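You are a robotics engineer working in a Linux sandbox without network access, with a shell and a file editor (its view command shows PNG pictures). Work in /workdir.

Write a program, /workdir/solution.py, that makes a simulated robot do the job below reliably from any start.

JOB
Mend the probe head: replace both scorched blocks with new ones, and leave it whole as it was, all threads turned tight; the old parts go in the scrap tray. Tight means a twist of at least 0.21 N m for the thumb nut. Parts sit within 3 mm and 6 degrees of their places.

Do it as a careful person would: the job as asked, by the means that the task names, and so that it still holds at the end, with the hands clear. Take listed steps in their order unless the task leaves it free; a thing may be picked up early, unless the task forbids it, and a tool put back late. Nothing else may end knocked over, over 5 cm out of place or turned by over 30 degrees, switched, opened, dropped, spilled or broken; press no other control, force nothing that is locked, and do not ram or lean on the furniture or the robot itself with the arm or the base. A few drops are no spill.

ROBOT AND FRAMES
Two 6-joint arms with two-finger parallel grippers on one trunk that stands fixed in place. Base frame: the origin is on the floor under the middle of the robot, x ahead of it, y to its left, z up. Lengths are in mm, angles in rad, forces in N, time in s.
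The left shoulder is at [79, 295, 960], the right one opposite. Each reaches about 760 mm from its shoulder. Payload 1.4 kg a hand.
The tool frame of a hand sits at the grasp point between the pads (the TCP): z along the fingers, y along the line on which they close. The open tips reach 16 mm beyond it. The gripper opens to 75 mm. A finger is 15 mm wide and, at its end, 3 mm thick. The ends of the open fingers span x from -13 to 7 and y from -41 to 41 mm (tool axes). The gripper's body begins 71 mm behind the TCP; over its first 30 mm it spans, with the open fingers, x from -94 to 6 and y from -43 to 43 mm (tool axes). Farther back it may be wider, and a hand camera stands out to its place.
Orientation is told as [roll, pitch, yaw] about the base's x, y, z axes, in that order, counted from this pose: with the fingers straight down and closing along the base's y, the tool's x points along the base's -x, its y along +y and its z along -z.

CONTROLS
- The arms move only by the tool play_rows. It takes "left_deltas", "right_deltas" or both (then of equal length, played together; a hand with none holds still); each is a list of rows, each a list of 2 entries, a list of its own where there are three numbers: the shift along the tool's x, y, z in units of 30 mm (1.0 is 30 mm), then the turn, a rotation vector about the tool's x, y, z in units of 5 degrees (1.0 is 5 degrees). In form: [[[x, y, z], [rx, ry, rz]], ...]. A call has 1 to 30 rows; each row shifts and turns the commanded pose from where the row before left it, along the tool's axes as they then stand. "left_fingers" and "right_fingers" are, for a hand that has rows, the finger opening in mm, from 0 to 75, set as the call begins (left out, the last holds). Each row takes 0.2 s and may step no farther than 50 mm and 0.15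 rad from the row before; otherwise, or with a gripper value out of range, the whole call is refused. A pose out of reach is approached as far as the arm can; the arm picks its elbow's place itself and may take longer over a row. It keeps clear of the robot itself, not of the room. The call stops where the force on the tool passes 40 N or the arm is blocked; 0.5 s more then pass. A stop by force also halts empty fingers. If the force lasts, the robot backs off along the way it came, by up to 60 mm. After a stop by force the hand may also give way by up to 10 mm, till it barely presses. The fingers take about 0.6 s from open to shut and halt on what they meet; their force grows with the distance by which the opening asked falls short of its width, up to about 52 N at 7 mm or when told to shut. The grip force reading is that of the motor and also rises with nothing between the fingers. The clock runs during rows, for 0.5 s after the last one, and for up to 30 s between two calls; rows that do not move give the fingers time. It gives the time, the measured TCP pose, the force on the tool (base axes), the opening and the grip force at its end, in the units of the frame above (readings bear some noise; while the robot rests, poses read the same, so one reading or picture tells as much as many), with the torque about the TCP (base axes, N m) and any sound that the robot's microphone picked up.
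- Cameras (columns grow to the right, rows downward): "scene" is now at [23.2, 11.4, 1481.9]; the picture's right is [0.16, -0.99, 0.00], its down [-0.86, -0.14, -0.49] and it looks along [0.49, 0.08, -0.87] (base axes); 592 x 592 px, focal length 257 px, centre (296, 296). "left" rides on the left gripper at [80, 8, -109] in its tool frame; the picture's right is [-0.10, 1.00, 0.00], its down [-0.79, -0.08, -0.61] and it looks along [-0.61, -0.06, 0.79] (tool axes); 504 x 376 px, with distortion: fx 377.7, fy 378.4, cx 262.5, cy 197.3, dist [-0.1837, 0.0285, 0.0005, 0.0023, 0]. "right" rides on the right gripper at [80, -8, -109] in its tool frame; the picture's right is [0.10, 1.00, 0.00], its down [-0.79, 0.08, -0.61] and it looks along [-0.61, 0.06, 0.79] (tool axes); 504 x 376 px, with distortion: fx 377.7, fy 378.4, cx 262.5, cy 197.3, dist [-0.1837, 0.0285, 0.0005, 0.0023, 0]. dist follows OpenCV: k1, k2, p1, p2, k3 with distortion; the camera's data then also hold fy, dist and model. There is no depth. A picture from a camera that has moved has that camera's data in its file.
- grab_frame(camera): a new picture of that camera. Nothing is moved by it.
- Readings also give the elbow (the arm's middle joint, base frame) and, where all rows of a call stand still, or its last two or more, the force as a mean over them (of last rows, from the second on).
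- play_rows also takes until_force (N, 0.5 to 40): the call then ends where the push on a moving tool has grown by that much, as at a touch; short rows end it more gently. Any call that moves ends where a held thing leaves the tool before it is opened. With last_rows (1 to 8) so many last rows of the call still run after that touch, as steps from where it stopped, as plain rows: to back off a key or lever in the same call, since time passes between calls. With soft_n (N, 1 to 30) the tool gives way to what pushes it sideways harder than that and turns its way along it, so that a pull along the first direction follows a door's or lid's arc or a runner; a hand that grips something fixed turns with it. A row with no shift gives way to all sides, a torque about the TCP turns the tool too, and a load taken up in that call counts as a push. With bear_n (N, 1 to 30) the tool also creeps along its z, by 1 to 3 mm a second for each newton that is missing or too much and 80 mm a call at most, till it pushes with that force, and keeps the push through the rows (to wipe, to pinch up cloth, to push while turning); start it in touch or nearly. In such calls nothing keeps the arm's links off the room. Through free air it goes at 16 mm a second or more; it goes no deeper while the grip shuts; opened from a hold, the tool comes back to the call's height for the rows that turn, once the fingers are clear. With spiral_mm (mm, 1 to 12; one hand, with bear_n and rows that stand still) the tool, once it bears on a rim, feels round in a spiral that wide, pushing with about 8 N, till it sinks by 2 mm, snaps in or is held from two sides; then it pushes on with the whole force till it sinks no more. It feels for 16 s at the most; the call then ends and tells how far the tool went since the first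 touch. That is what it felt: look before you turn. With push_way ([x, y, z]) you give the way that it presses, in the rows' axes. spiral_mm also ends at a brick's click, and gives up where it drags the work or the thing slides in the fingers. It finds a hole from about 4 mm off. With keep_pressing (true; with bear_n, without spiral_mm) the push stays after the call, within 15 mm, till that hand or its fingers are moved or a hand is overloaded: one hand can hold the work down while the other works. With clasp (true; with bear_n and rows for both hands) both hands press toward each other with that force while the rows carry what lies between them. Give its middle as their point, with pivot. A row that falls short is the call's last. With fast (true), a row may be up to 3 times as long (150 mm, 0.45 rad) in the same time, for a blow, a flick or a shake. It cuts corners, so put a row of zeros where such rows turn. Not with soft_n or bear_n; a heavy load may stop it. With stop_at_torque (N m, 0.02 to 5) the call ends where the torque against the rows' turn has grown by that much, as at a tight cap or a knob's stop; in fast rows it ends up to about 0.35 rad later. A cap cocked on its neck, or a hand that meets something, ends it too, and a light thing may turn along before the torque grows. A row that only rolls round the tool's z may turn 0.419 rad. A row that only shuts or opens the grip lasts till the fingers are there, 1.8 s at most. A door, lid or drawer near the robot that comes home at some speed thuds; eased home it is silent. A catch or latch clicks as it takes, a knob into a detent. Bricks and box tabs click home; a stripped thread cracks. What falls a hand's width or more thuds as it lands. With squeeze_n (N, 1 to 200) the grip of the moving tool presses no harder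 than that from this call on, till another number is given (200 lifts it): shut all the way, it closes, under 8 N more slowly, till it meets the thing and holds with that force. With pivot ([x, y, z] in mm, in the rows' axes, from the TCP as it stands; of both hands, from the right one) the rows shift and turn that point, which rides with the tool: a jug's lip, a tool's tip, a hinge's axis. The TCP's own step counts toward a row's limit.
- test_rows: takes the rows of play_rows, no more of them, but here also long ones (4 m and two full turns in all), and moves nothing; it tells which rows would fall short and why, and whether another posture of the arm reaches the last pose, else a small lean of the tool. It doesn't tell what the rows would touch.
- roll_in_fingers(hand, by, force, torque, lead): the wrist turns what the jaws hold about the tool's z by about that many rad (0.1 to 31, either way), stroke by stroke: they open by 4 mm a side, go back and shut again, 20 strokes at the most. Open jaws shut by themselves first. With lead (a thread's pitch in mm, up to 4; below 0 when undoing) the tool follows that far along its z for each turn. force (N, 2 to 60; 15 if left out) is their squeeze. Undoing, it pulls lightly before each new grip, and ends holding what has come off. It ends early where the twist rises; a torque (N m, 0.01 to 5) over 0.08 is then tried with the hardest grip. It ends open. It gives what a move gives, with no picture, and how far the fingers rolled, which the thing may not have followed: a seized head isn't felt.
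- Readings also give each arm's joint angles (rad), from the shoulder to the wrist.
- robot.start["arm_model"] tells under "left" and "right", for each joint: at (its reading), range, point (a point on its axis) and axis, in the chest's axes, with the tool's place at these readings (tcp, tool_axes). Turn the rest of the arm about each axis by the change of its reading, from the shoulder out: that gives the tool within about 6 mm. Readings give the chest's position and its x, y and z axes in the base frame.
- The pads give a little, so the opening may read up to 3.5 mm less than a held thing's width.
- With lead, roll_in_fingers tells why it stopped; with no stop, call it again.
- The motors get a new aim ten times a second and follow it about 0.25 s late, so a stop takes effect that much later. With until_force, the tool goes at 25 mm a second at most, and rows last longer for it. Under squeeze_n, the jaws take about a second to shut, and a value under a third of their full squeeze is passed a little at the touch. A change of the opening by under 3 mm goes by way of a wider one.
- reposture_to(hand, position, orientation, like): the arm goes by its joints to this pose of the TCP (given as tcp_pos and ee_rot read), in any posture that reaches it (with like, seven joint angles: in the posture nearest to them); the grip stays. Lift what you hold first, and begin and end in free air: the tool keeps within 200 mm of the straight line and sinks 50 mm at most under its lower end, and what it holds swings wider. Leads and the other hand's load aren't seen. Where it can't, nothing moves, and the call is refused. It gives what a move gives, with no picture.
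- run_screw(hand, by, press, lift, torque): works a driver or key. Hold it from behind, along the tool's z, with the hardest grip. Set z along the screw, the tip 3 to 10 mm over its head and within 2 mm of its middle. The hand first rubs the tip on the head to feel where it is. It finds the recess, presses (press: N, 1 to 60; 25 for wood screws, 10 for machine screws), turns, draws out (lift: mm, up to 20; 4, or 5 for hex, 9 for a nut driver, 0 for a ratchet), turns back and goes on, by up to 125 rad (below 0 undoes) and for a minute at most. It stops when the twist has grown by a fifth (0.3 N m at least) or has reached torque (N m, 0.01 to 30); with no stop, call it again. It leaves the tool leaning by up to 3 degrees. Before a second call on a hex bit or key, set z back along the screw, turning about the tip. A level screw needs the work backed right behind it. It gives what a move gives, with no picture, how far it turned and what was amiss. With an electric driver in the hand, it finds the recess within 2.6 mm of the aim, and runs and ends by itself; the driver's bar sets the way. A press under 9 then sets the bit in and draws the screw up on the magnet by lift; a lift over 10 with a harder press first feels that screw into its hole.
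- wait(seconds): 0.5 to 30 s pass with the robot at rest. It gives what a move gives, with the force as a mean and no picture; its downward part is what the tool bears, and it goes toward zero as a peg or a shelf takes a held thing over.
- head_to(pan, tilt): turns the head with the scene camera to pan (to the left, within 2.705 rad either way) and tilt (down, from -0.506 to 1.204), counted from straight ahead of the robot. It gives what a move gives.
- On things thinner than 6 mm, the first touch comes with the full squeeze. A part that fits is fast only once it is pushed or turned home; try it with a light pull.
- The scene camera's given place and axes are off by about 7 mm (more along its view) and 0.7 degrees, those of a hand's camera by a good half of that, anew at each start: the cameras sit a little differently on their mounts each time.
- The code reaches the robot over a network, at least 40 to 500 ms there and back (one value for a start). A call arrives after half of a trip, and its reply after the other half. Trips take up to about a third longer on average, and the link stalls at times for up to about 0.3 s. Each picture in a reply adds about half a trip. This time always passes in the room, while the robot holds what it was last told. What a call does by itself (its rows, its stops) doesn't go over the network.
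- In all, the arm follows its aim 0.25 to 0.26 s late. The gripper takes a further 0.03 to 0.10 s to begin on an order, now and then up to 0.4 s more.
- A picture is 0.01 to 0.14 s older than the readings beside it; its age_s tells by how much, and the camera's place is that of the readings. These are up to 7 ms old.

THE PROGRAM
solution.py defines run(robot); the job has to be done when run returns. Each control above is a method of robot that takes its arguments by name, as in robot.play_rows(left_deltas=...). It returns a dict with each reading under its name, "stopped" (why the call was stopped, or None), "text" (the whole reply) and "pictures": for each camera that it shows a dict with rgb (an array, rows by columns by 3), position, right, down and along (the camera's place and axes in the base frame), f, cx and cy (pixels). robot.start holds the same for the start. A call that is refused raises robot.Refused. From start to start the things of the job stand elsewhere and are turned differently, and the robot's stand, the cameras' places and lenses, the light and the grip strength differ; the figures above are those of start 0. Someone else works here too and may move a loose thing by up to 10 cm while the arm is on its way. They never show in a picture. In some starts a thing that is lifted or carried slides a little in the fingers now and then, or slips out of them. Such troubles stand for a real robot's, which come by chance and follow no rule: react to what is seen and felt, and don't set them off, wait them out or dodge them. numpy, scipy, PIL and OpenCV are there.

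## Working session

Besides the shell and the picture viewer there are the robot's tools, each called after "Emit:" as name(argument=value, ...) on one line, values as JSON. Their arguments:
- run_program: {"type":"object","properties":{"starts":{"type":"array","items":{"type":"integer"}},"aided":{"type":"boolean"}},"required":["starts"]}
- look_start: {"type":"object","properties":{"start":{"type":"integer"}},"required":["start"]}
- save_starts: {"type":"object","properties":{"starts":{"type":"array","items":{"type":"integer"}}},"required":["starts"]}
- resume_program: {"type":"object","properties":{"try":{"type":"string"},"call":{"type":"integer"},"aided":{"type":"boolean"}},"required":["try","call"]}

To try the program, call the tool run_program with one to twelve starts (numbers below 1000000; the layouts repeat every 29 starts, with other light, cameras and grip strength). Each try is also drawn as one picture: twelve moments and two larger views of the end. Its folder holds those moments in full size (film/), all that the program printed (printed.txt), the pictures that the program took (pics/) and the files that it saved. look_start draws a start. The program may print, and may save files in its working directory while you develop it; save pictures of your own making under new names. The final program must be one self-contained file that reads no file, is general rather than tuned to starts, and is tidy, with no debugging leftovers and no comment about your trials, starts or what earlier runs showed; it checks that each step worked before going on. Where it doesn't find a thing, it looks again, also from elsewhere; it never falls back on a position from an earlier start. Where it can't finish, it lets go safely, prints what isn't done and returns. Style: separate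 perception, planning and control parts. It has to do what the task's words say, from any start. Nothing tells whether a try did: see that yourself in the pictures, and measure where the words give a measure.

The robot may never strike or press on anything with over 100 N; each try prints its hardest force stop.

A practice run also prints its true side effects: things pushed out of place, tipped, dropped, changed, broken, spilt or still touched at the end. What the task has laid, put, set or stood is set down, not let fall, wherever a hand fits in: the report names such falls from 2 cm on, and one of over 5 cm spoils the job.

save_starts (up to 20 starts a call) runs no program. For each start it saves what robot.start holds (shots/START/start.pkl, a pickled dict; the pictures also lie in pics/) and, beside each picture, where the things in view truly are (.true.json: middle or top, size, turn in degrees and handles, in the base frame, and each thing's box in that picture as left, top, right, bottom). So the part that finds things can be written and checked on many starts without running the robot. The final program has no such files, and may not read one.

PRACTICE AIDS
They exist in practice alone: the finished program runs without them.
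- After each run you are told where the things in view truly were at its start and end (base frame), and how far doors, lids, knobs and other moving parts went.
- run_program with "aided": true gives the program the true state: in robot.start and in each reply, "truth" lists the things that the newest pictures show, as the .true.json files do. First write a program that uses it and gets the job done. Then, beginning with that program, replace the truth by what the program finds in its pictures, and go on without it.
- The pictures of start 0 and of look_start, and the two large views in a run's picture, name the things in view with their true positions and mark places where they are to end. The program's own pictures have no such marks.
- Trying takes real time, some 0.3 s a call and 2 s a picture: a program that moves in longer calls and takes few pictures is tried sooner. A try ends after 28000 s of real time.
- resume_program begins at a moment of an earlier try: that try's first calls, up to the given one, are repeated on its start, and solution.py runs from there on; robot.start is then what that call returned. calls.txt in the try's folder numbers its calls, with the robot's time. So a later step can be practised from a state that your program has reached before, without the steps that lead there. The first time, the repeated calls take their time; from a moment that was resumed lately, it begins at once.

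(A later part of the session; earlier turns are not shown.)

```bash
cd /workdir; cat src/j_handling.py src/k_nuts.py
```

```text
# =============================================================================
# Control, part 3: handling the parts
# Targets are given as functions that tell poses and their costs, since each look may change them.
# =============================================================================

FITTING_TILTS = TILTS[np.abs(TILTS) < 30 * DEG]


class Handler(Looker):
    """Picks parts up, puts them down, and fits them to the head."""

    def pick(self, part, targets, models=None, **limits):
        """Takes a part with a grip that suits one of the targets. Gives the arm, or None if there is no such grip."""
        looked = None
        for _ in range(7):
            grip = best_hop(models or self.models, self.scene, part, targets(),
                            lambda each: self.effort(each.side, each.tool), **limits)
            if grip is None:
                return None
            arm = self.arms[grip.side]
            if not arm.calibrated:
                self.calibrate(arm)
            elif looked and looked.side == grip.side and near_each_other(looked.tool, grip.tool):
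                self.take(arm, part, grip)
                return arm
            else:
                self.travel(arm, standoff(grip.tool, 36), grip.opening)
                self.make_sure_of(arm, part)
                looked = grip
        raise Trouble(f"no grip on the {part.name} could be settled on")

    def make_sure_of(self, arm, part):
        view = self.look(arm, part)
        if part.state == "fitted":
            if not view.fixed:
                raise Trouble("the camera does not find the head under the hand")
        elif not self.see_part(arm, part, view):
            part.state = "lost"
            raise Trouble(f"the {part.name} is no longer where it was")

    def take(self, arm, part, grip):
        """From just above a part: goes down round it, grips it and lifts it clear."""
        depth = apply(part.place, part.form.corners)[:, 2].max() - apply(grip.tool, TIP_CORNERS)[:, 2].min()
        above = shifted(grip.tool, UP * (depth + 2))
        self.check(arm, arm.move(above, fingers=grip.opening))
        arm.settle(above, 1.4, 3.0, 1.0 * DEG)
        stop = arm.nudge(UP * (grip.tool[2, 3] - arm.height() - 0.5), 9, until_force=14)
        if stop or arm.height() > grip.tool[2, 3] + 4:
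            raise Trouble(f"the fingers met something on their way down to the {part.name}")
        arm.settle(grip.tool, 1.8, 0.9, 1.3 * DEG)
        arm.set_fingers(0)
        if not grip.width - 4.5 < arm.opening() < grip.width + 2.5:
            found = arm.opening()
            arm.set_fingers(grip.opening)
            raise Trouble(f"the fingers closed to {found:.0f} mm, which is not the {part.name}")
        height = 24 if part.state == "fitted" else 18
        part.place = grip.tool @ grip.hold
        arm.load_up(part, grip.width)
        self.check(arm, arm.nudge(UP * height, 8))
        if arm.lag()[2] > 7:
            raise Trouble(f"the {part.name} does not come up")

    def fetch(self, part, targets, models=None, tilts=FITTING_TILTS):
        """Takes a part with a grip that suits one of the targets, by way of the bench if need be."""
        for _ in range(3):
            arm = self.pick(part, targets, models, straight_only=True, tilts=tilts)
            if arm:
                return arm
            spots = partial(relay_spots, models or self.models, self.scene, part, targets(), tilts)
            arm = self.pick(part, spots)
            if arm is None:
                break
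            self.set_aside(arm, spots)
        raise Trouble(f"no hand can take the {part.name} to its place")

    def look_with_load(self, arm):
        """A view that also renews how the held part sits in the fingers."""
        view = self.look(arm)
        hold, slid = fit_held(view, arm.load.form, arm.grasp)
        if hold is not None:
            arm.hold, arm.grasp = hold, hold if slid else arm.grasp
        return view

    def target_for(self, arm, places, costs):
        """The best of the poses for a hand's load, or None."""
        return best_target(arm.model, self.scene, arm.load, arm.grasp, arm.width, (places, costs), leeway=True)[0]

    def sink(self, arm, drop=0.0, limit=12):
        """Lowers the hand by a drop, and on in short steps until it has stopped following and presses lightly."""
        if drop > 0.5:
            self.check(arm, arm.nudge(-UP * drop, 8))
        heights = [np.inf, np.inf, arm.height()]
        while len(heights) < limit + 3 and heights[-3] - heights[-1] > 2:
            self.check(arm, arm.nudge(-UP * 2.5))
            heights.append(arm.height())

    def let_go(self, arm, state, place):
        """Eases off what the hand presses on, opens the fingers and rises."""
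        arm.unload(state, place)
        arm.glide(shifted(arm.command, UP * 3)[None])
        arm.set_fingers(arm.opening() + 9)
        self.check(arm, arm.nudge(UP * 30, 12))

    def put_down(self, arm, targets, hover, is_free):
        """Sets the held part down on the best of the targets that a look shows to be free."""
        part, tried = arm.load, []
        for _ in range(8):
            places, costs = targets()
            fresh = np.ones(len(places), bool)
            for other in tried:
                fresh &= np.linalg.norm(places[:, :3, 3] - other[:3, 3], axis=1) > 20
            place = self.target_for(arm, places[fresh], costs[fresh])
            if place is None:
                break
            tried.append(place)
            try:
                self.travel(arm, shifted(place, UP * hover) @ inverse(arm.hold))
            except NoWay:
                continue
            if is_free(self.look_with_load(arm), place):
                tool = place @ inverse(arm.hold)
                self.check(arm, arm.move(shifted(tool, UP * 7), 12))
                self.sink(arm, arm.height() - tool[2, 3], 6)
                return self.let_go(arm, "loose", shifted(place, difference(arm.load_place(), place)[:3] * [1, 1, 0]))
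        raise Trouble(f"there is no place to set the {part.name} down")

    def set_aside(self, arm, spots=None):
        """Sets the held part down on the bare bench."""
        form = arm.load.form

        def is_free(view, place):
            others = Shape().add(form.shape, arm.load_place()).add(self.scene.obstacles())
            return is_bare(view, apply(on_bench(place), ring(*form.size[:2] + 10, 0, 6)), others)

        self.put_down(arm, spots or partial(aside_spots, self.models, self.scene, arm.load), 18, is_free)

    def move_aside(self, part):
        """Takes a part from where it lies to the bare bench."""
        arm = self.pick(part, partial(aside_spots, self.models, self.scene, part))
        if arm is None:
            raise Trouble(f"no hand can take the {part.name}")
        self.set_aside(arm)

    def scrap(self, block):
        """Sets an old block down in the scrap tray."""
        scene, spots = self.scene, partial(self.scene.scrap_spots, block)

        def is_free(view, place):
            if not self.see_tray("red", view):
                self.set_aside(arm)
                self.search_tray("red")
                raise Trouble("the scrap tray was no longer where it had been")
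            return (scene.scrap_room(pose(apply(place, block.form.middle))) > 21
                    and self.target_for(arm, place[None], np.zeros(1)) is not None)

        arm = self.fetch(block, spots, tilts=TILTS)
        self.put_down(arm, spots, TRAY_SIZES["red"][2] + 6, is_free)
        self.make_sure_of(arm, block)

    def align(self, arm, seat):
        """Holds the part just short of entering its seat, by what the camera shows of the part and of the head."""
        form = arm.load.form
        self.travel(arm, shifted(seat, UP * form.hover) @ inverse(arm.hold))
        for _ in range(2):
            if not self.look_with_load(arm).fixed:
                raise Trouble("the camera does not find the head under the hand")
            tool = shifted(seat, UP * (form.rim + 4)) @ inverse(arm.hold)
            drop = arm.height() - tool[2, 3]
            if drop > 6:
                arm.settle(shifted(tool, UP * drop), 1.5, 4.0, 1.0 * DEG)
                self.check(arm, arm.nudge(UP * (tool[2, 3] - arm.height()), 10))
            arm.settle(tool, 0.7, 2.5, 0.5 * DEG)

    def circle_round(self, arm, radius, swing):
        """Leads the command out and back along a spiral, swinging it to and fro about the upright."""
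        shares = np.linspace(0, 1, 25)[1:]
        angles, sizes = 6 * math.pi * shares, np.minimum(0.4 + 0.75 * shares, 4.2 * (1 - shares))
        changes = np.zeros((len(shares), 6))
        changes[:, 0], changes[:, 1] = radius * sizes * np.cos(angles), radius * sizes * np.sin(angles)
        changes[:, 5] = swing * sizes * np.sin(1.7 * angles)
        self.check(arm, arm.play(corrected(np.tile(arm.command, (len(changes), 1, 1)), changes)))

    def feel_in(self, arm, seat):
        """Lowers the aligned part onto its seat, feeling round where it catches. Tells whether it got there."""
        form = arm.load.form
        depth = seat[2, 3] + min(2.5, form.rim / 2)
        self.sink(arm, arm.load_place()[2, 3] - seat[2, 3] - form.rim)
        for radius in (3.0, 4.5, 6.0):
            if arm.load_place()[2, 3] < depth:
                break
            self.check(arm, arm.nudge([*0.7 * (seat - arm.load_place())[:2, 3], 3.0]))
            self.circle_round(arm, radius, 0 if form.round else radius * 8 / form.size[0] * DEG)
            self.sink(arm)
        return arm.load_place()[2, 3] < depth

    def lift_off(self, arm, seat):
        self.check(arm, arm.nudge(UP * (seat[2, 3] + arm.load.form.hover - arm.load_place()[2, 3] - arm.lag()[2]), 8))

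    def fit(self, part, seats):
        """Puts a block or the plate on one of the seats."""
        targets = np.array(seats), np.zeros(len(seats))
        arm = self.fetch(part, lambda: targets)
        for _ in range(4):
            seat = self.target_for(arm, *targets)
            if seat is None:
                raise Trouble(f"the {part.name} sits too far askew in the fingers")
            self.align(arm, seat)
            if self.feel_in(arm, seat):
                part.seat = seat
                self.let_go(arm, "fitted", seat)
                return self.check_seat(arm, part)
            self.lift_off(arm, seat)
        raise Trouble(f"the {part.name} does not go in")

    def check_seat(self, arm, part):
        """Looks at a part that has just been fitted, from elsewhere too if it doesn't seem to be in its seat."""
        further = (view for _, view in self.views_of(part.seat[:3, 3], 200, 2, part))
        rises = (self.rise_over(part.seat, part, view) for view in itertools.chain([self.look(arm, part)], further))
        part.secure = any(rise is not None and rise < 2.0 for rise in rises)
        if not part.secure:
            part.state = "lost"
            raise Trouble(f"the {part.name} is not in its seat")

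    def come_clear(self, arm):
        """After trouble: lets go of what isn't a load, or of a load that is stuck, and rises."""
        if arm.load and not arm.holds():
            arm.unload("lost")
        if not arm.load and arm.opening() > 5 and arm.reading("grasp_force") > 10:
            arm.set_fingers(arm.opening() + 10)
        if Space(arm.model, self.scene, arm.opening(), arm.load, arm.hold).gaps(arm.where()[None], True)[0] < 15:
            stop = arm.nudge(UP * (25 - arm.lag()[2]), 8, until_force=25)
            if arm.load and (stop or arm.lag()[2] > 7):
                arm.nudge(-UP * (arm.lag()[2] + 3))
                self.let_go(arm, "lost", None)
# =============================================================================
# Control, part 4: the thumb nuts
# =============================================================================

STROKE_GRIP, LEAD = 20.0, PITCH / (2 * math.pi)
SEATING_TORQUE, WANTED_TORQUE, LEAST_TORQUE = 0.15, 0.38, 0.29


class Fitter(Handler):
    """Turns the thumb nuts, stroke by stroke about their studs."""

    def ready_strokes(self, nut):
        strokes = plan_strokes(self.models, self.scene, nut)
        if strokes is None:
            raise Trouble(f"no hand can turn the {nut.name}")
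        arm = self.arms[strokes.side]
        self.calibrate(arm)
        return arm, plan_strokes([arm.model], self.scene, nut) or strokes

    def swing(self, arm, strokes, bottom, start, end, fingers, offset=np.eye(4), **options):
        """Sets the fingers, then turns the hand about a nut from one yaw to another. Shut, they follow the thread."""
        turns = np.linspace(0, end - start, 2 + int(abs(end - start) / (3 * DEG)))[1:]
        rises = turns * LEAD * (fingers != STROKE_OPENING)
        way = strokes.tool(bottom + np.outer(rises, UP), start + turns) @ offset
        return arm.follow(way, angle=0.36, pause=1, fingers=fingers, fast=True, **options)

    def stroke(self, arm, strokes, nut, start, end, **options):
        """Grips the nut and turns it. Tells whether the torque ended that."""
        stop = self.swing(arm, strokes, nut.place[:3, 3], start, end, STROKE_GRIP, **options)
        if arm.opening() < 24:
            raise Trouble(f"the fingers have lost the {nut.name}")
        self.check(arm, stop if stop and "torque" not in stop else None)
        self.set_rise(nut, nut.place[2, 3] - nut.seat[2, 3] + LEAD * (strokes.yaw(arm.where()) - start))
        return bool(stop)

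    def swing_back(self, arm, strokes, nut, end):
        self.check(arm, self.swing(arm, strokes, nut.place[:3, 3], strokes.yaw(arm.where()), end, STROKE_OPENING))
        arm.anchor()

    @staticmethod
    def set_rise(nut, rise):
        nut.place = shifted(nut.seat, UP * np.clip(rise, 0, THREAD_TOP + 0.5 - NUT_SEAT))

    def see_nut(self, arm, nut):
        """Looks how far above its seat the nut is. Its reckoned height stands unless that is clearly another."""
        reckoned = nut.place[2, 3] - nut.seat[2, 3]
        rise = nut_rise(self.look(arm, nut), nut.seat, reckoned)
        if rise is not None and abs(rise - reckoned) > 1.6:
            self.set_rise(nut, rise)
        return rise

    def straddle(self, arm, strokes, nut, yaws):
        """Looks at the nut from each of the yaws, and goes down round it at the last."""
        seen = False
        for yaw in yaws:
            self.travel(arm, standoff(strokes.tool(nut.place[:3, 3], yaw), 24), STROKE_OPENING)
            seen |= self.see_nut(arm, nut) is not None
        if not seen:
            nut.state = "lost"
            raise Trouble(f"the {nut.name} is not on its stud")
        tool = strokes.tool(nut.place[:3, 3], yaws[-1])
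        self.check(arm, arm.move(shifted(tool, UP * 14), 16))
        arm.settle(shifted(tool, UP * 14), 2.0, 4.0, 1.5 * DEG)
        self.check(arm, arm.nudge(UP * (tool[2, 3] - arm.height()), 9, until_force=14))

    def comes_up(self, arm):
        """Pulls lightly at the gripped nut. If it holds, the pull is taken back."""
        start, command = arm.height(), arm.command
        for pull, least in ((5.5 - min(0.0, arm.lag()[2] + 1), 1.3), (6.5, 5.5)):
            stop = arm.nudge(UP * pull, 8)
            if stop or arm.height() - start < least:
                arm.glide(command[None], 8)
                return False
        return True

    def unscrew(self, nut):
        """Turns a nut off its stud and stands it on the bench."""
        arm, strokes = self.ready_strokes(nut)
        low, high = strokes.low, strokes.high
        self.straddle(arm, strokes, nut, (high, (low + high) / 2, low))
        nut.secure = False
        for count in range(1, math.ceil(13 * 2 * math.pi / (high - low))):
            self.stroke(arm, strokes, nut, low, high)
            if nut.place[2, 3] > self.scene.head[2, 3] + THREAD_TOP - 1.3 * PITCH:
                hold = inverse(arm.where()) @ nut.place
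                if self.comes_up(arm):
                    nut.place = arm.where() @ hold
                    arm.load_up(nut, nut.form.size[0])
                    self.check(arm, arm.set_fingers(0))
                    return self.set_aside(arm)
            self.swing_back(arm, strokes, nut, low)
            if count % 4 == 0:
                self.see_nut(arm, nut)
        raise Trouble(f"the {nut.name} does not come off")

    def screw_on(self, nut):
        """Puts a nut on its stud unless it is there already, runs it down and turns it tight."""
        arm, strokes = self.ready_strokes(nut)
        if nut.state == "fitted":
            self.straddle(arm, strokes, nut, (strokes.low, strokes.high))
        else:
            self.put_on(arm, strokes, nut)
        self.run_down(arm, strokes, nut)
        self.tighten(arm, strokes, nut)

    def put_on(self, arm, strokes, nut):
        """Sets the nut on its stud and turns it by a stroke, until a light pull shows that the thread has caught."""
        top = THREAD_TOP - NUT_SEAT
        start, seats = nut.seat[:3, 3] + UP * top, planar(nut.seat[:3, 3], np.arange(0, 360, 15) * DEG)
        self.fetch(nut, lambda: (seats, np.zeros(len(seats))), [arm.model], [strokes.tilt])
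        for _ in range(5):
            first = strokes.tool(start, strokes.high)
            seat = upright(start, yaw_of(first @ arm.hold))
            self.align(arm, seat)
            if not self.feel_in(arm, seat):
                self.lift_off(arm, seat)
                continue
            pressed = np.r_[start[:2], arm.load_place()[2, 3] - 2.5]
            self.swing(arm, strokes, pressed, strokes.high, strokes.low, None, inverse(first) @ seat @ inverse(arm.hold))
            self.check(arm)
            if not self.comes_up(arm):
                arm.unload("fitted")
                self.set_rise(nut, top - LEAD * (strokes.high - strokes.low))
                return self.swing_back(arm, strokes, nut, strokes.high)
            self.check(arm)
        raise Trouble(f"the {nut.name} does not catch its thread")

    def run_down(self, arm, strokes, nut):
        """Turns the nut until it meets the plate. One that runs hard before that is taken off again."""
        stops = 0
        for count in range(1, math.ceil(13 * 2 * math.pi / (strokes.high - strokes.low))):
            stopped = self.stroke(arm, strokes, nut, strokes.high, strokes.low, stop_at_torque=SEATING_TORQUE)
            stops = stops + 1 if stopped else 0
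            self.swing_back(arm, strokes, nut, strokes.high)
            if stopped or count % 4 == 1:
                rise = self.see_nut(arm, nut)
                if stopped and (nut.place[2, 3] - nut.seat[2, 3] if rise is None else rise) < 1.6:
                    return self.set_rise(nut, 0)
            if stops == 4:
                self.unscrew(nut)
                break
        raise Trouble(f"the {nut.name} does not come down on the plate")

    def tighten(self, arm, strokes, nut):
        """Turns on in small steps until the twist, beyond what the open hand reads, is well over the one asked."""
        stud, twist = nut.seat[:3, 3], 0.0
        for attempt in range(6):
            yaw = strokes.high - (10 + 7 * attempt) * DEG
            self.swing_back(arm, strokes, nut, strokes.high)
            self.swing_back(arm, strokes, nut, yaw)
            idle = arm.reading("torque")[2]
            arm.set_fingers(0)
            for step in np.arange(1, 13) * 3 * DEG:
                self.check(arm, arm.move(strokes.tool(stud, yaw - step)))
                twist = max(twist, arm.reading("torque")[2] - idle)
                if twist > WANTED_TORQUE:
                    break
            arm.set_fingers(STROKE_OPENING)
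            if twist > (LEAST_TORQUE if attempt else WANTED_TORQUE):
                break
        self.check(arm, arm.nudge(UP * 26, 12))
        rise = self.see_nut(arm, nut)
        nut.secure = twist > LEAST_TORQUE and rise is not None and rise < 1.6
        if not nut.secure:
            raise Trouble(f"the {nut.name} is not down and tight")
```

```bash
cd /workdir; cat src/l_job.py; cat dev/tail.py dev/build.py; cat dev/tv
```

```text
# =============================================================================
# The job
# =============================================================================

# A step is given up once it has been taken this often; a failure counts twice.
TRIES_PER_STEP = 10


class Job(Fitter):
    """Works out from the state of the parts which step comes next, and takes it."""

    def __init__(self, robot):
        super().__init__(robot)
        self.plate, self.blocks_known = None, False

    def take_stock(self):
        self.survey()
        scene = self.scene

        def fitted(name, kind, x, height):
            scene.parts.append(Part(name, kind, scene.seat(x, height), scene.seat(x, height)))
            return scene.parts[-1]

        for end, x in zip(("left", "right"), STUD_X):
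            fitted(f"{end} thumb nut", "nut", x, NUT_SEAT)
        for number, x in enumerate(SOCKET_X, 1):
            fitted(f"block from socket {number}", "new", x, BLOCK_SEAT).secure = False
        self.plate = fitted("guard plate", "plate", 0, PLATE_SEAT)
        grip = best_hop(self.models, scene, self.plate, scene.bench_spots(self.plate))
        if grip:
            scene.kept_free = Shape().add(Shape().box(PLATE_SIZE[0] + 20, PLATE_SIZE[1] + 50, 0, 10), grip.target)

    def remove_plate(self):
        self.scene.kept_free = Shape()
        self.move_aside(self.plate)

    def sort_blocks(self):
        """Tells the scorched blocks in the open head from the sound ones."""
        scene, kinds = self.scene, {}
        blocks = scene.those("new", "fitted")
        for _, view in self.views_of(scene.head[:3, 3] + UP * 30, 210, 4):
            for block in blocks if view.fixed else ():
                kinds[block] = kind_of_block(view, block.seat, scene.obstacles(block)) or kinds.get(block)
            if Counter(kinds.values()) == {"old": 2, "new": len(blocks) - 2}:
                for block in blocks:
                    block.kind, block.secure = kinds[block], True
                self.blocks_known = True
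                return
        raise Trouble("the two scorched blocks can't be told from the others")

    def find_spares(self):
        scene = self.scene
        for _, view in self.views_round(scene.trays.get("green", scene.head)[:3, 3]):
            self.see_tray("green", view)
            for fit in self.unknown_parts("new", view):
                if scene.tray_at(fit.place[:3, 3]) == "green" or fit.support > 0.6:
                    number = len(scene.those("new")) - 1
                    scene.parts.append(Part(f"spare block {number}", "new", fit.place))
            if len(scene.those("new", "loose")) >= len(scene.empty_sockets()):
                return
        raise Trouble("not enough spare blocks are to be found")

    def fit_spare(self, spare):
        self.fit(spare, [seat @ upright([0, 0, 0], yaw) for seat in self.scene.empty_sockets() for yaw in (0, math.pi)])

    def is_mended(self):
        return self.blocks_known and len(self.scene.those("new", "fitted")) == len(SOCKET_X)

    def steps(self):
        """The steps that can be taken now, by name, the most pressing first."""
        if self.plate is None:
            yield "find the probe head and the trays", self.take_stock
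            return
        scene, plate = self.scene, self.plate
        for arm in self.arms.values():
            if arm.load:
                yield f"set the {arm.load.name} down", partial(self.set_aside, arm)
                return
        for colour in sorted(TRAYS.keys() - scene.trays.keys()):
            yield f"find the {colour} tray", partial(self.search_tray, colour)
        for part in scene.parts:
            if part.state == "lost":
                yield f"find the {part.name}", partial(self.search, part)
            elif part.state == "loose" and part.kind != "old" and not part.stands_free():
                yield f"stand the {part.name} on the bench", partial(self.move_aside, part)
        for block in scene.those("old", "fitted", "loose") if "red" in scene.trays else ():
            yield f"scrap the {block.name}", partial(self.scrap, block)
        if self.is_mended():
            if plate.state == "loose":
                yield "put the guard plate back", partial(self.fit, plate, [plate.seat])
            for nut in scene.those("nut", "fitted", "loose"):
                if plate.state == "fitted" and not nut.secure:
                    yield f"screw the {nut.name} on tight", partial(self.screw_on, nut)
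        elif plate.state == "fitted":
            for nut in scene.those("nut", "fitted"):
                yield f"unscrew the {nut.name}", partial(self.unscrew, nut)
            if not scene.those("nut", "fitted"):
                yield "take the guard plate off", self.remove_plate
        elif not self.blocks_known:
            yield "find the scorched blocks", self.sort_blocks
        elif scene.empty_sockets():
            if len(scene.those("new", "loose", "lost")) < len(scene.empty_sockets()):
                yield "find the spare blocks", self.find_spares
            for spare in sorted(scene.those("new", "loose"), key=lambda part: np.linalg.norm(part.place[:2, 3])):
                yield f"fit the {spare.name}", partial(self.fit_spare, spare)

    def not_done(self):
        if self.plate is None:
            return ["the whole job"]
        scene = self.scene
        checks = {"the scorched blocks replaced": self.is_mended(),
                  "the old blocks in the scrap tray": len(scene.those("old", "scrapped")) == 2,
                  "the guard plate in its seat": self.plate.state == "fitted"}
        checks.update({f"the {nut.name} tight": nut.secure for nut in scene.those("nut")})
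        return [name for name, done in checks.items() if not done]

    def attempt(self, name, action):
        """Takes a step, and gets the hands clear if it goes wrong. Tells whether it worked."""
        try:
            action()
            return True
        except Trouble as trouble:
            print(f"Could not {name}: {trouble}.")
        for arm in self.arms.values():
            if self.plate and not arm.parked:
                try:
                    self.come_clear(arm)
                except Trouble as trouble:
                    print(f"Could not get the {arm.side} hand clear: {trouble}.")
        return False

    def lay_down(self, arm):
        """The last resort for a load with no free spot: lowers it where it is until it rests, and lets go."""
        self.sink(arm, limit=80)
        self.let_go(arm, "lost", None)

    def work(self):
        taken = Counter()
        while True:
            name, action = next(((name, action) for name, action in self.steps() if taken[name] < TRIES_PER_STEP),
                                (None, None))
            if name is None:
                break
            taken[name] += 1 if self.attempt(name, action) else 2
        for arm in self.arms.values():
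            if arm.load:
                self.attempt(f"lay the {arm.load.name} down", partial(self.lay_down, arm))
            if self.plate:
                self.attempt(f"park the {arm.side} arm", partial(self.park, arm))
        missing = self.not_done()
        print("Not done: " + "; ".join(missing) + "." if missing else "The probe head is mended.")


def run(robot):
    Job(robot).work()


# ---- dev tracing (not part of the final program) ----
import pickle,traceback,time
np.set_printoptions(suppress=True,precision=2,linewidth=220)
class Rec:
    def __init__(s,r,offset=0): s.r=r;s.start=r.start;s.Refused=r.Refused;s.log=[('start',{},r.start)];s.offset=offset;s.notes={}
    def n(s): return s.offset+len(s.log)-1
    def __getattr__(s,n):
        def f(**k):
            o=getattr(s.r,n)(**k);s.log.append((n,k,o if n=='grab_frame' else {**o,'pictures':{}}));return o
        return f
    def save(s): pickle.dump(s.log,open('log.pkl','wb'));pickle.dump(s.notes,open('notes.pkl','wb'));TR.flush()
TR=open('trace.txt','w')
def tr(*a): print(*a,file=TR)
def caller():
    skip=('<lambda>','<genexpr>','play','glide','follow','look','work','attempt','run','caller','<module>','go','_play','_look')
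    names=[f.name for f in traceback.extract_stack()[::-1] if f.filename==caller.__code__.co_filename and f.name not in skip]
    return '<'.join(names[:4])
_play=Arm.play
def play(a,commands,fingers=None,**k):
    r=_play(a,commands,fingers,**k);o=a.link.readings;lag=a.lag();W=a.where()
    J=a.link.robot.job;H=inverse(J.scene.head) if J.scene else np.eye(4)
    ld='' if not a.load else 'load %s'%(H@W@a.hold)[:3,3].round(1)
    tr(f'[{a.link.robot.n()}] t={o["clock"]:.0f} {a.side[0]} {caller()} n={len(commands)}',f'f={fingers:.0f}' if fingers is not None else '','tcp',(H@W)[:3,3].round(1),'lag',lag[:3].round(1),(lag[3:]/DEG).round(1),'F',np.round(o[a.side+'_ft_force']),'Tz',round(o[a.side+'_torque'][2],2),'w',a.opening(),ld,(r or '')[:40])
    return r
Arm.play=play
_look=Looker.look
def look(J,arm,without=None):
    before=arm.where();v=_look(J,arm,without);R=J.link.robot;d=difference(v.tool,before)
    tr(f'[{R.n()}] LOOK {arm.side[0]} {caller()} fixed={v.fixed}',d[:3].round(1),(d[3:]/DEG).round(2),'tilt',round(math.acos(min(1,-v.tool[2,2]))/DEG))
    R.notes[R.n()]=dict(side=arm.side,camera=v.camera,tool=v.tool,fixed=v.fixed,tic=arm.tool_in_camera,opening=arm.opening(),load=arm.load and arm.load.kind,hold=arm.hold,grasp=arm.grasp,head=J.scene.head,parts=[(p.name,p.kind,p.state,p.place.copy(),p.secure,p.seat) for p in J.scene.parts],trays=dict(J.scene.trays),leaflet=J.scene.leaflet,i=len(R.log)-1,caller=caller(),without=without and without.name)
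    return v
Looker.look=look
_held=fit_held
def fit_held(view,form,hold):
    h,slid=_held(view,form,hold);d=None if h is None else difference(h,hold)
    tr('      hold',d if d is None else (d[:3].round(1),(d[3:]/DEG).round(1)),'SLID'*int(slid));return h,slid
_srise=seat_rise
def seat_rise(view,form,seat,others):
    r=_srise(view,form,seat,others);tr('      seat rise',r and round(r,1));return r
_sight=Looker.sighting
def sighting(J,part,view):
    r=_sight(J,part,view);tr('      sighting',part.name,r if r is None else ((inverse(J.scene.head)@r)[:3,3].round(1),round(lean_of(r)/DEG)));return r
Looker.sighting=sighting
_tray=Looker.see_tray
def see_tray(J,colour,view):
    b=J.scene.trays.get(colour);r=_tray(J,colour,view)
    if r: d=difference(J.scene.trays[colour],np.eye(4) if b is None else b);tr('      tray',colour,d[:2].round(1),round(d[5]/DEG,1))
    return r
Looker.see_tray=see_tray
_rise=nut_rise
def nut_rise(view,seat,expected):
    r=_rise(view,seat,expected);tr('      rise',r and round(r,1),'reckoned',round(expected,1));return r
_see=Looker.see_part
def see_part(J,arm,part,view):
    before=part.place;z=arm.height();r=_see(J,arm,part,view);d=difference(part.place,before)
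    tr('      see',part.name,r,d[:3].round(1),round(d[5]/DEG,1),'dz',round(arm.height()-z,1));return r
Looker.see_part=see_part
def keep(J,name):
    R=J.link.robot;J.link.robot=None;rd=J.link.readings;J.link.readings={k:v for k,v in rd.items() if k not in('pictures',)}
    pickle.dump((J,R.n()),open(f'ck_{R.n()}.pkl','wb'));J.link.robot=R;J.link.readings=rd
    tr('STEP',name,'from call',R.n(),'t',rd['clock']);TR.flush()
_attempt=Job.attempt
def attempt(J,name,action):
    keep(J,name)
    def traced():
        try: action()
        except Trouble as t: tr('TROUBLE',t);raise
    return _attempt(J,name,traced)
Job.attempt=attempt
import sys as _sys,types as _types
_m=_types.ModuleType('devsol');_sys.modules['devsol']=_m
for _k,_v in list(globals().items()):
    if isinstance(_v,type) and _v.__module__==Job.__module__ and _v is not Job: _v.__module__='devsol';setattr(_m,_k,_v)
Job.__module__='devsol';_m.Job=Job
def begin(robot,ck=None):
    if ck is None:
        R=Rec(robot);J=Job(R)
    else:
        J,n=pickle.load(open(ck,'rb'));R=Rec(robot,n);J.link.robot=R
        for p in J.scene.parts if J.scene else (): p.place=np.array(p.place)
    R.job=J
    return R,J
def run(robot):
    R,J=begin(robot,CK)
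    try: J.work()
    finally: R.save()
"""build.py [final | dev [checkpoint] [extra.py]]"""
import glob,sys
s='\n\n'.join(open(f).read() for f in sorted(glob.glob('/workdir/src/[a-z]_*.py')))
if sys.argv[1]=='dev':
    ck=[a for a in sys.argv[2:] if a.endswith('.pkl')]
    s+=open('/workdir/dev/tail.py').read()+f'CK={("/workdir/"+ck[0] if ck else None)!r}\n'
    for a in sys.argv[2:]:
        if a.endswith('.py'): s+=open(a).read()
open('/workdir/solution.py','w').write(s)
#!/bin/bash
# tv run from to : compact trace
sed -n "$2,$3p" /workdir/runs/$1/trace.txt | sed -E 's/\[ +/[/g; s/ +\]/]/g; s/ +/ /g; s/nudge<//; s/<traced//; s/ t=[0-9]+//; s/\. /  /g; s/\.\]/]/g; s/ +/ /g; s/^(\[[0-9]+\] [lr] [a-z_]+(<[a-z_]+)?)[a-z_<]*/\1/; s/ n=[0-9]+//; s/-0([] ])/0\1/g'
```

```bash
cd /workdir; ls runs/017_start2 runs/017_start52 | head -50; python dev/build.py dev runs/017_start2/ck_68.pkl; tail -3 solution.py; cat dev/events.py; wc -l dev/mock.py
```

```text
runs/017_start2:
calls.txt
ck_0.pkl
ck_134.pkl
ck_153.pkl
ck_156.pkl
ck_176.pkl
ck_195.pkl
ck_199.pkl
ck_230.pkl
ck_258.pkl
ck_291.pkl
ck_359.pkl
ck_5.pkl
ck_62.pkl
ck_68.pkl
film
film.png
log.pkl
notes.pkl
pics
printed.txt
solution.py
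trace.txt

runs/017_start52:
calls.txt
ck_0.pkl
ck_126.pkl
ck_144.pkl
ck_147.pkl
ck_166.pkl
ck_185.pkl
ck_188.pkl
ck_216.pkl
ck_246.pkl
ck_281.pkl
ck_348.pkl
ck_5.pkl
ck_61.pkl
ck_67.pkl
film
film.png
log.pkl
notes.pkl
pics
printed.txt
solution.py
trace.txt
    try: J.work()
    finally: R.save()
CK='/workdir/runs/017_start2/ck_68.pkl'
"""mock troubles: EV=slip:<kind>:<rest>[:<nth travel call>] | move:<kind>"""
from dl import *
def make(spec,seed):
    rng=np.random.default_rng(seed);a=spec.split(':');st=dict(n=0,done=False)
    def ev(s,h):
        if st['done']: return
        if a[0]=='slip' and s.held[h] and s.held[h][0].kind==a[1] and not s.held[h][0].thread:
            p=s.held[h][0];st['n']+=1
            if st['n']>=int(a[3]):
                st['done']=True;s.held[h]=None;s.w[h]=0
                p.place=shifted(p.place,[*rng.normal(size=2)*(25 if a[1]!='plate' else 3),0]);z=s.floor(p)
                p.place=upright([*p.place[:2,3],z],rng.uniform(0,6.28) if a[1]!='plate' else yaw_of(p.place))@p.form.rests[int(a[2])]
                print('EVENT slip',p.name,apply(inverse(s.S.head),p.place[:3,3]).round(),round(lean_of(p.place)/DEG))
        if a[0]=='move' and s.t>float(a[2]) and not any(s.held.values()):
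            st['done']=True;d=unit(np.r_[rng.normal(size=2),0])*rng.uniform(50,100)
            if a[1] in TRAYS:
                old=s.S.trays[a[1]];s.S.move_tray(a[1],shifted(old,d))
            else:
                p=s.S.those(a[1])[0];p.place=shifted(p.place,d)
            print('EVENT move',a[1],d.round())
    return ev
145 dev/mock.py
```

Emit:
resume_program(try="017_start2", call=68, aided=true)

```text
start 2: the program ran to its end; ended at 940 s after 439 calls; force stops 0; side effects: none; picture: runs/018_start2/film.png
truly, at the start (base frame, mm): guard plate middle [500.0, -50.0, 757.0], turned -90.0 degrees; probe block middle [477.0, -320.0, 743.0], turned 7.0 degrees; probe block middle [541.0, -312.0, 743.0], turned 13.0 degrees; probe block middle [500.0, -107.0, 747.0], turned -90.0 degrees; thumb nut middle [500.0, 44.0, 769.0], turned -90.0 degrees; thumb nut middle [500.0, -144.0, 769.0], turned -90.0 degrees; scorched block middle [500.0, 7.0, 747.0], turned -90.0 degrees; scorched block middle [500.0, -69.0, 747.0], turned -90.0 degrees; scrap tray top [562.0, 153.0, 724.0], turned -100.0 degrees; scrap tray middle [562.0, 153.0, 735.0], turned -100.0 degrees; green spares tray middle [509.0, -316.0, 728.0], turned -83.0 degrees; fuse carton middle [430.0, 435.0, 728.0], turned -95.0 degrees; screw carton middle [530.0, 438.0, 728.0], turned -87.0 degrees
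truly, at the end (base frame, mm): guard plate middle [500.0, -50.0, 757.0], turned -90.0 degrees; probe block middle [500.0, -69.0, 747.0], turned 90.0 degrees; probe block middle [500.0, -31.0, 747.0], turned -90.0 degrees; probe block middle [500.0, 7.0, 747.0], turned 90.0 degrees; probe block middle [500.0, -107.0, 747.0], turned -90.0 degrees; thumb nut middle [500.0, 44.0, 769.0], turned 59.0 degrees; thumb nut middle [500.0, -144.0, 769.0], turned 92.0 degrees; scorched block middle [538.0, 158.0, 743.0], turned 20.0 degrees; scorched block middle [594.0, 136.0, 743.0], turned 19.0 degrees; scrap tray top [562.0, 153.0, 724.0], turned -100.0 degrees; fuse carton middle [430.0, 435.0, 728.0], turned -95.0 degrees; green spares tray middle [509.0, -316.0, 728.0], turned -83.0 degrees; screw carton middle [530.0, 438.0, 728.0], turned -87.0 degrees; mailer right inner wall middle [490.0, 546.0, 721.0], turned to 0.0 degrees (shut 90.0, open 0.0)
truly, parts that move: mailer right front ear turns from 90 (shut) to 0 (open) degrees: -0 at the start, -0 to -0 on the way, -0 at the end; mailer right inner wall turns from 90 (shut) to 0 (open) degrees: 0 at the start, 0 to 0 on the way, 0 at the end; mailer right wall top turns from 90 (shut) to 0 (open) degrees: 0 at the start, 0 to 0 on the way, 0 at the end
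Could not stand the left thumb nut on the bench: the left thumb nut is no longer where it was.
The probe head is mended.
```

```bash
cd /workdir; dev/tv 018_start2 1 110
```

```text
STEP stand the left thumb nut on the bench from call 68 t 154.5
[69] l travel<pick f=40 tcp [-153.5 -98.9 52.2] lag [1.7 -1.1 1.9] [-0.5 -0.6 0.6] F [1 -1 0] Tz -0.05 w 40.8 
[71] LOOK l make_sure_of<pick<move_aside fixed=True [1.2 -1.2 -2] [0.39 0.57 0.11] tilt 45
 see left thumb nut True [1.9 -0.6 0] 0.0 dz -0.2
[72] l move<take f=40 tcp [-156.7 -85.6 35.6] lag [-0.6 0.3 -0.5] [0 0.3 -0.1] F [0 -1 1] Tz 0.08 w 40.8 
[73] l take<pick tcp [-157.1 -86.1 18.8] lag [-0.1 -0.1 -0.1] [-0.1 0.2 0] F [-1 1 2] Tz 0.0 w 40.8 
[74] l set_fingers<take f=0 tcp [-157.3 -86.1 18.8] lag [-0.1 -0.3 -0.1] [-0.2 0.1 -0.1] F [0 0 1] Tz -0.01 w 28.6 
[75] l take<pick tcp [-157.7 -87.3 33.7] lag [1.1 -0.7 2.9] [-0.3 -0.1 0] F [0 1 -2] Tz 0.02 w 28.6 load [-161.7 -80.4 32] 
[76] l travel<put_down tcp [-195 -96.9 37.9] lag [0.9 -2.1 2.3] [-1.2 0.2 0] F [-1 0 1] Tz -0.05 w 28.6 load [-193.4 -96.9 29.9] 
[78] LOOK l look_with_load<put_down<set_aside<move_aside fixed=True [-0.9 1.1 0.7] [0.02 -0.2 0.02] tilt 43
 hold (array([-1.6, -0.1, 3.7]), array([0 , 0.5, 0.1])) 
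[79] l move<put_down tcp [-195.3 -95.5 31.7] lag [-0.6 -1 1.2] [-0.7 0.2 0.3] F [-2 0 1] Tz -0.02 w 28.6 load [-192.3 -95.4 19.9] 
[80] l sink<put_down tcp [-194.7 -96.5 26.2] lag [0.4 -0.4 1] [-0.7 0 0.3] F [-2 0 2] Tz -0.01 w 28.6 load [-191.8 -96.4 14.4] 
[81] l sink<put_down tcp [-194.9 -96.4 26] lag [0.3 -0.6 -1.3] [-0.7 -0.1 0.2] F [-2 2 8] Tz 0.28 w 28.6 load [-192 -96.3 14.3] 
[82] l sink<put_down tcp [-194.7 -96.4 26.2] lag [0.3 -0.4 -4] [-0.3 -0.4 0.2] F [-5 1 13] Tz 0.51 w 28.6 load [-191.7 -96.3 14.5] 
[83] l let_go<put_down tcp [-194.7 -96.2 27.6] lag [0.1 -0.4 -2.3] [0 -0.4 0.2] F [-2 1 9] Tz 0.34 w 28.6 
[84] l set_fingers<let_go f=38 tcp [-194.6 -98.7 28.7] lag [2.7 -0.3 -3.4] [0.6 -0.9 -0.3] F [-5 2 8] Tz 0.38 w 37.4 
[85] l let_go<put_down tcp [-193.8 -96.6 55.7] lag [0.3 0.4 -0.4] [0.6 0.2 -0.3] F [1 0 -2] Tz -0.04 w 37.7 
STEP stand the left thumb nut on the bench from call 85 t 183.8
[86] l park<travel tcp [-376 -294.5 269.5] lag [-0.3 1.9 0.5] [0.1 0.1 -0.4] F [1 0 0] Tz -0.01 w 37.7 
[87] r travel<calibrate f=75 tcp [17.2 3.4 187.8] lag [1.1 0.5 -0.5] [0.3 0.7 -0.7] F [1 0 0] Tz 0.0 w 75.1 
[89] LOOK r calibrate<pick<move_aside fixed=True [0.6 6.4 -5.9] [-2.88 1.64 0.88] tilt 22
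[90] r travel<calibrate f=75 tcp [1.2 1.2 128.9] lag [1.1 -1.2 0.2] [-0.1 -0.4 0.2] F [2 1 0] Tz -0.01 w 75.1 
[92] LOOK r calibrate<pick<move_aside fixed=True [0.8 1.4 1] [0.26 -0.05 0.02] tilt 12
[93] r travel<pick f=40 tcp [-160.7 -96 59.2] lag [-0.3 1 -0.6] [0.4 0.2 -0.3] F [2 1 1] Tz 0.02 w 41.1 
[95] LOOK r make_sure_of<pick<move_aside fixed=False [-0.3 -0.2 -0.7] [-0.06 0.03 -0.07] tilt 46
 see left thumb nut False [0 0 0] 0.0 dz 0.0
TROUBLE the left thumb nut is no longer where it was
STEP find the left thumb nut from call 95 t 209.7
[96] r park<travel tcp [294.8 -294.4 269.2] lag [-1.3 0.2 0.7] [0.1 0.3 -0.4] F [0 -1 0] Tz 0.02 w 41.1 
[97] l travel<views_of f=75 tcp [-185 -104.6 143.6] lag [0.5 -1.1 -0.5] [-0.5 0.3 0.1] F [-2 0 0] Tz -0.04 w 74.8 
[99] LOOK l views_of<views_round<search fixed=True [1.1 0.8 0.9] [0.08 -0.22 -0.14] tilt 11
 tray red [0.5 -0.3] -0.2
 rise None reckoned 8.3
 sighting left thumb nut None
[100] l travel<views_of f=75 tcp [-200.2 -101.7 143.5] lag [0 1 -0.4] [0.3 0.1 -0.5] F [-1 2 0] Tz 0.02 w 74.8 
[102] LOOK l views_of<views_round<search fixed=True [1 -0.7 -0.3] [-0.22 -0.21 0.17] tilt 11
 tray red [0.2 0.3] 0.4
 rise None reckoned 8.3
 sighting left thumb nut (array([-193.3, -102.9, 14.2]), 90)
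[103] l travel<views_of f=75 tcp [-179.4 -96 75.3] lag [-0.5 -0.9 -0.7] [-0.4 -0.1 0.4] F [-4 2 0] Tz -0.02 w 74.8 
[105] LOOK l views_of<search fixed=True [-0.6 -1.6 -0.1] [-0.06 -0.27 -0.05] tilt 12
 rise None reckoned 8.3
 sighting left thumb nut (array([-193 , -105.3, 14.2]), 90)
STEP stand the left thumb nut on the bench from call 105 t 231.1
[106] l park<travel tcp [-377.8 -294.1 269.4] lag [-0.7 0.2 0.6] [-0.2 0.2 0.1] F [1 0 0] Tz -0.03 w 74.8 
[107] r travel<pick f=40 tcp [-161.8 -108.3 53.5] lag [1.4 1.2 0.6] [0.4 -0.4 0.2] F [-3 -2 1] Tz -0.01 w 41.1 
[109] LOOK r make_sure_of<pick<move_aside fixed=False [-0.1 0.1 0] [0 0 0] tilt 46
 see left thumb nut True [-1.9 0.7 0] 3.6 dz -2.1
[110] r move<take f=40 tcp [-173.9 -106.3 47.7] lag [-0.7 0.3 -1] [-0.1 0.2 0.4] F [-2 -2 1] Tz -0.05 w 41.1 
[111] r take<pick tcp [-173.4 -107.1 18.5] lag [-0.1 0.4 -0.4] [0.3 -0.2 0.4] F [-1 -1 1] Tz -0.01 w 41.1 
[112] r settle<take tcp [-173.5 -107 18.6] lag [-0.2 0.4 0.3] [0.3 -0.1 0.4] F [-1 -1 1] Tz -0.02 w 41.1 
[113] r settle<take tcp [-173.3 -108 18.5] lag [0.8 0.5 1.1] [0.4 -0.2 0.4] F [1 2 0] Tz 0.0 w 41.1 
[114] r set_fingers<take f=0 tcp [-173.1 -107.9 18.1] lag [0.7 0.7 1.5] [0.3 0.1 0.1] F [2 2 0] Tz -0.02 w 27.2 
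[115] r take<pick tcp [-172.7 -107.4 33] lag [0.3 1.3 4.6] [0.4 -0.1 0] F [-1 0 -2] Tz -0.02 w 27.2 load [-193.3 -107.6 29.1] 
[116] r travel<put_down tcp [175.1 -122.1 36.8] lag [0.1 -1.7 1.8] [-0.9 -0.3 -0.1] F [-1 -1 2] Tz -0.03 w 27.2 load [178.1 -120.3 16.1] 
[118] LOOK r look_with_load<put_down<set_aside<move_aside fixed=True [2.4 6 -2.9] [-0.2 -0.22 0] tilt 44
 hold (array([0.1, -0.1, -1.3]), array([0 , 0.1, 0])) 
[119] r move<put_down tcp [176.6 -121.8 24.6] lag [0.2 -1 1.9] [-0.8 -0.1 -0.1] F [-1 2 3] Tz 0.0 w 27.2 load [178.9 -120.3 5] 
[120] r sink<put_down tcp [176.2 -121.3 25.1] lag [-0.3 -1.3 -3.5] [-0.1 0 -0.3] F [-5 2 16] Tz 0.28 w 27.2 load [178.7 -119.7 5.5] 
[121] r sink<put_down tcp [176.2 -121 25.4] lag [-0.6 -1.2 -6.3] [0.5 0.1 -0.4] F [-6 3 23] Tz 0.46 w 27.2 load [178.9 -119.4 5.8] 
[122] r sink<put_down tcp [176.5 -121 25.4] lag [-0.5 -0.8 -8.8] [0.9 0.1 -0.4] F [-9 4 32] Tz 0.64 w 27.2 load [179.4 -119.4 5.9] 
[123] r let_go<put_down tcp [176.5 -120.8 26.3] lag [-0.7 -0.8 -6.7] [0.8 0.2 -0.3] F [-7 6 22] Tz 0.46 w 27.2 
[124] r set_fingers<let_go f=36 tcp [178.3 -123.3 26.9] lag [1.9 1 -7.2] [1.2 -0.7 -0.5] F [-10 4 24] Tz 0.98 w 35.4 
[125] r let_go<put_down tcp [177.6 -119.7 49.1] lag [-1.9 0.1 0.9] [0.3 0.1 -0.3] F [0 1 -2] Tz -0.01 w 36.0 
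STEP unscrew the right thumb nut from call 125 t 267.4
[126] r travel<straddle f=41 tcp [95 1.4 89] lag [-1.4 0 -1.1] [0.1 0.4 -0.4] F [-4 -1 0] Tz -0.02 w 41.1 
[128] LOOK r see_nut<straddle<unscrew fixed=True [-0.5 2.1 0.9] [0.17 -0.21 0.31] tilt 1
 rise 0.1 reckoned 0.0
[129] r travel<straddle f=41 tcp [93.7 0.3 88.4] lag [-1.3 -0.2 -0.5] [-0.1 0.4 -0.3] F [-4 -1 0] Tz -0.03 w 41.1 
[131] LOOK r see_nut<straddle<unscrew fixed=True [-1.7 1.2 0.3] [-0.34 -0.23 0.12] tilt 1
 rise 0.2 reckoned 0.0
[132] r travel<straddle f=41 tcp [92.9 -1.1 85.6] lag [1.1 -0.1 2.5] [0 -0.4 -0.3] F [4 1 -1] Tz -0.01 w 41.1 
[134] LOOK r see_nut<straddle<unscrew fixed=True [-2.5 1.3 0] [-0.12 -0.1 0.33] tilt 0
 rise 0.0 reckoned 0.0
[135] r move<straddle tcp [92.8 -0.5 79.1] lag [0.5 -0.3 -1.1] [0.2 0 -0.4] F [-3 -1 0] Tz 0.02 w 41.1 
[136] r straddle<unscrew tcp [92.6 0.1 65] lag [0 -0.4 -2.1] [0.2 0 -0.3] F [0 0 1] Tz 0.03 w 41.1 
[137] r swing<stroke f=20 tcp [95.1 -0.1 66.3] lag [0.1 0.1 -1.6] [0.3 0.2 0.4] F [4 3 5] Tz -0.08 w 28.9 
[138] r swing<swing_back f=41 tcp [93.6 -0.9 63.2] lag [0.9 0.6 1.5] [0.3 -0.4 0] F [-2 -1 -1] Tz 0.03 w 40.8 
[139] r swing<stroke f=20 tcp [94.7 0.4 64.9] lag [-0.5 -0.3 0.3] [-0.2 0.3 0.4] F [5 3 2] Tz -0.06 w 28.9 
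[140] r swing<swing_back f=41 tcp [93 -0.2 64.3] lag [0.2 0 1] [0 -0.1 -0.1] F [0 0 0] Tz 0.05 w 40.8 
[141] r swing<stroke f=20 tcp [94.8 0.1 65.7] lag [-0.2 -0.2 0.1] [-0.3 0.1 0.4] F [2 2 0] Tz -0.06 w 28.9 
[142] r swing<swing_back f=41 tcp [93.6 -0.7 65.3] lag [0.7 0.6 0.6] [0 0 -0.1] F [4 1 -1] Tz -0.03 w 40.8 
[143] r swing<stroke f=20 tcp [93.8 -0.1 66.5] lag [0 -1.2 -0.1] [-0.5 0.2 0.7] F [4 2 1] Tz -0.07 w 28.9 
[144] r swing<swing_back f=41 tcp [93 -1.3 66.3] lag [1.3 0 0.2] [0.1 -0.1 -0.4] F [4 0 -1] Tz -0.01 w 40.8 
[146] LOOK r see_nut<unscrew fixed=True [1 -1.3 -0.2] [0.1 -0.04 -0.43] tilt 0
 rise 2.3 reckoned 2.5
[147] r swing<stroke f=20 tcp [94 0.3 68.1] lag [-0.3 -1 -1.1] [-0.3 0.1 0.5] F [3 2 2] Tz -0.04 w 28.9 
[148] r swing<swing_back f=41 tcp [92.4 -0.6 66.7] lag [0.6 -0.6 0.4] [-0.1 -0.2 0.1] F [0 1 0] Tz 0.01 w 40.8 
[149] r swing<stroke f=20 tcp [95.2 -0.3 68.2] lag [0.3 0.2 -0.4] [-0.1 0 0.9] F [0 0 0] Tz -0.06 w 28.9 
[150] r swing<swing_back f=41 tcp [94 -0.7 66.9] lag [0.7 1 0.8] [-0.1 0.1 0.1] F [4 1 -1] Tz 0.0 w 40.8 
[151] r swing<stroke f=20 tcp [94.2 0 68.7] lag [0 -0.8 -0.3] [-0.2 0.2 0.6] F [3 2 1] Tz -0.08 w 28.9 
[152] r swing<swing_back f=41 tcp [92.8 -0.7 68.5] lag [0.7 -0.2 -0.1] [0.2 -0.1 0.1] F [-1 0 -1] Tz 0.01 w 40.8 
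[153] r swing<stroke f=20 tcp [94.5 -0.3 69.7] lag [0.3 -0.5 -0.8] [-0.4 0.1 0.8] F [4 3 2] Tz -0.03 w 28.9 
[154] r swing<swing_back f=41 tcp [93.7 -0.7 69.5] lag [0.7 0.7 -0.5] [-0.1 0.1 0] F [3 1 -1] Tz 0.02 w 40.8 
[156] LOOK r see_nut<unscrew fixed=True [-0.7 0.9 -0.3] [-0.09 -0.02 0] tilt 0
 rise 4.8 reckoned 5.0
[157] r swing<stroke f=20 tcp [95.6 0.4 71.3] lag [-0.4 0.6 -1.7] [0 0 0.6] F [4 3 2] Tz -0.05 w 28.9 
[158] r swing<swing_back f=41 tcp [93.4 0 68.9] lag [0 0.4 0.7] [-0.1 0 -0.1] F [4 1 -1] Tz 0.04 w 40.8 
[159] r swing<stroke f=20 tcp [95 0.5 71.1] lag [-0.5 0 -0.9] [0.1 -0.1 1] F [4 4 0] Tz -0.04 w 28.9 
[160] r swing<swing_back f=41 tcp [93 -0.4 70.4] lag [0.4 0 -0.1] [0.2 -0.2 0.1] F [2 1 -1] Tz 0.0 w 40.8 
[161] r swing<stroke f=20 tcp [95.4 0.5 71.7] lag [-0.5 0.4 -0.8] [0.2 -0.1 1.2] F [0 1 3] Tz 0.02 w 28.9 
[162] r comes_up<unscrew tcp [95.1 -0.1 72.8] lag [0.1 0.1 3.5] [0 0 0.6] F [0 -1 -3] Tz -0.02 w 28.9 
[163] r comes_up<unscrew tcp [95.6 0.3 71.8] lag [-0.3 0.6 -1] [0 0.2 0.5] F [4 4 2] Tz -0.04 w 28.9 
[164] r swing<swing_back f=41 tcp [93.1 0.2 70.9] lag [-0.2 0.1 0] [0.2 -0.1 0] F [1 1 0] Tz 0.02 w 40.8 
[165] r swing<stroke f=20 tcp [95.3 0.5 72] lag [-0.5 0.3 -0.5] [0 0 0.9] F [-2 0 0] Tz -0.06 w 28.6 
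[166] r comes_up<unscrew tcp [95.2 -0.3 73.4] lag [0.3 0.2 3.6] [0 0 0.8] F [-2 -1 -3] Tz -0.02 w 28.6 
[167] r comes_up<unscrew tcp [94.8 -0.2 74.7] lag [0.2 -0.2 8.8] [-0.1 -0.1 0.7] F [-5 -2 -10] Tz -0.06 w 28.6 
[168] r comes_up<unscrew tcp [94.4 0.1 72.2] lag [-0.1 -0.6 -0.7] [-0.2 -0.2 0.7] F [2 2 0] Tz 0.01 w 28.6 
[169] r swing<swing_back f=41 tcp [93 -0.1 71.3] lag [0.1 0 0.1] [-0.1 0.1 -0.3] F [5 2 -2] Tz 0.04 w 40.8 
```

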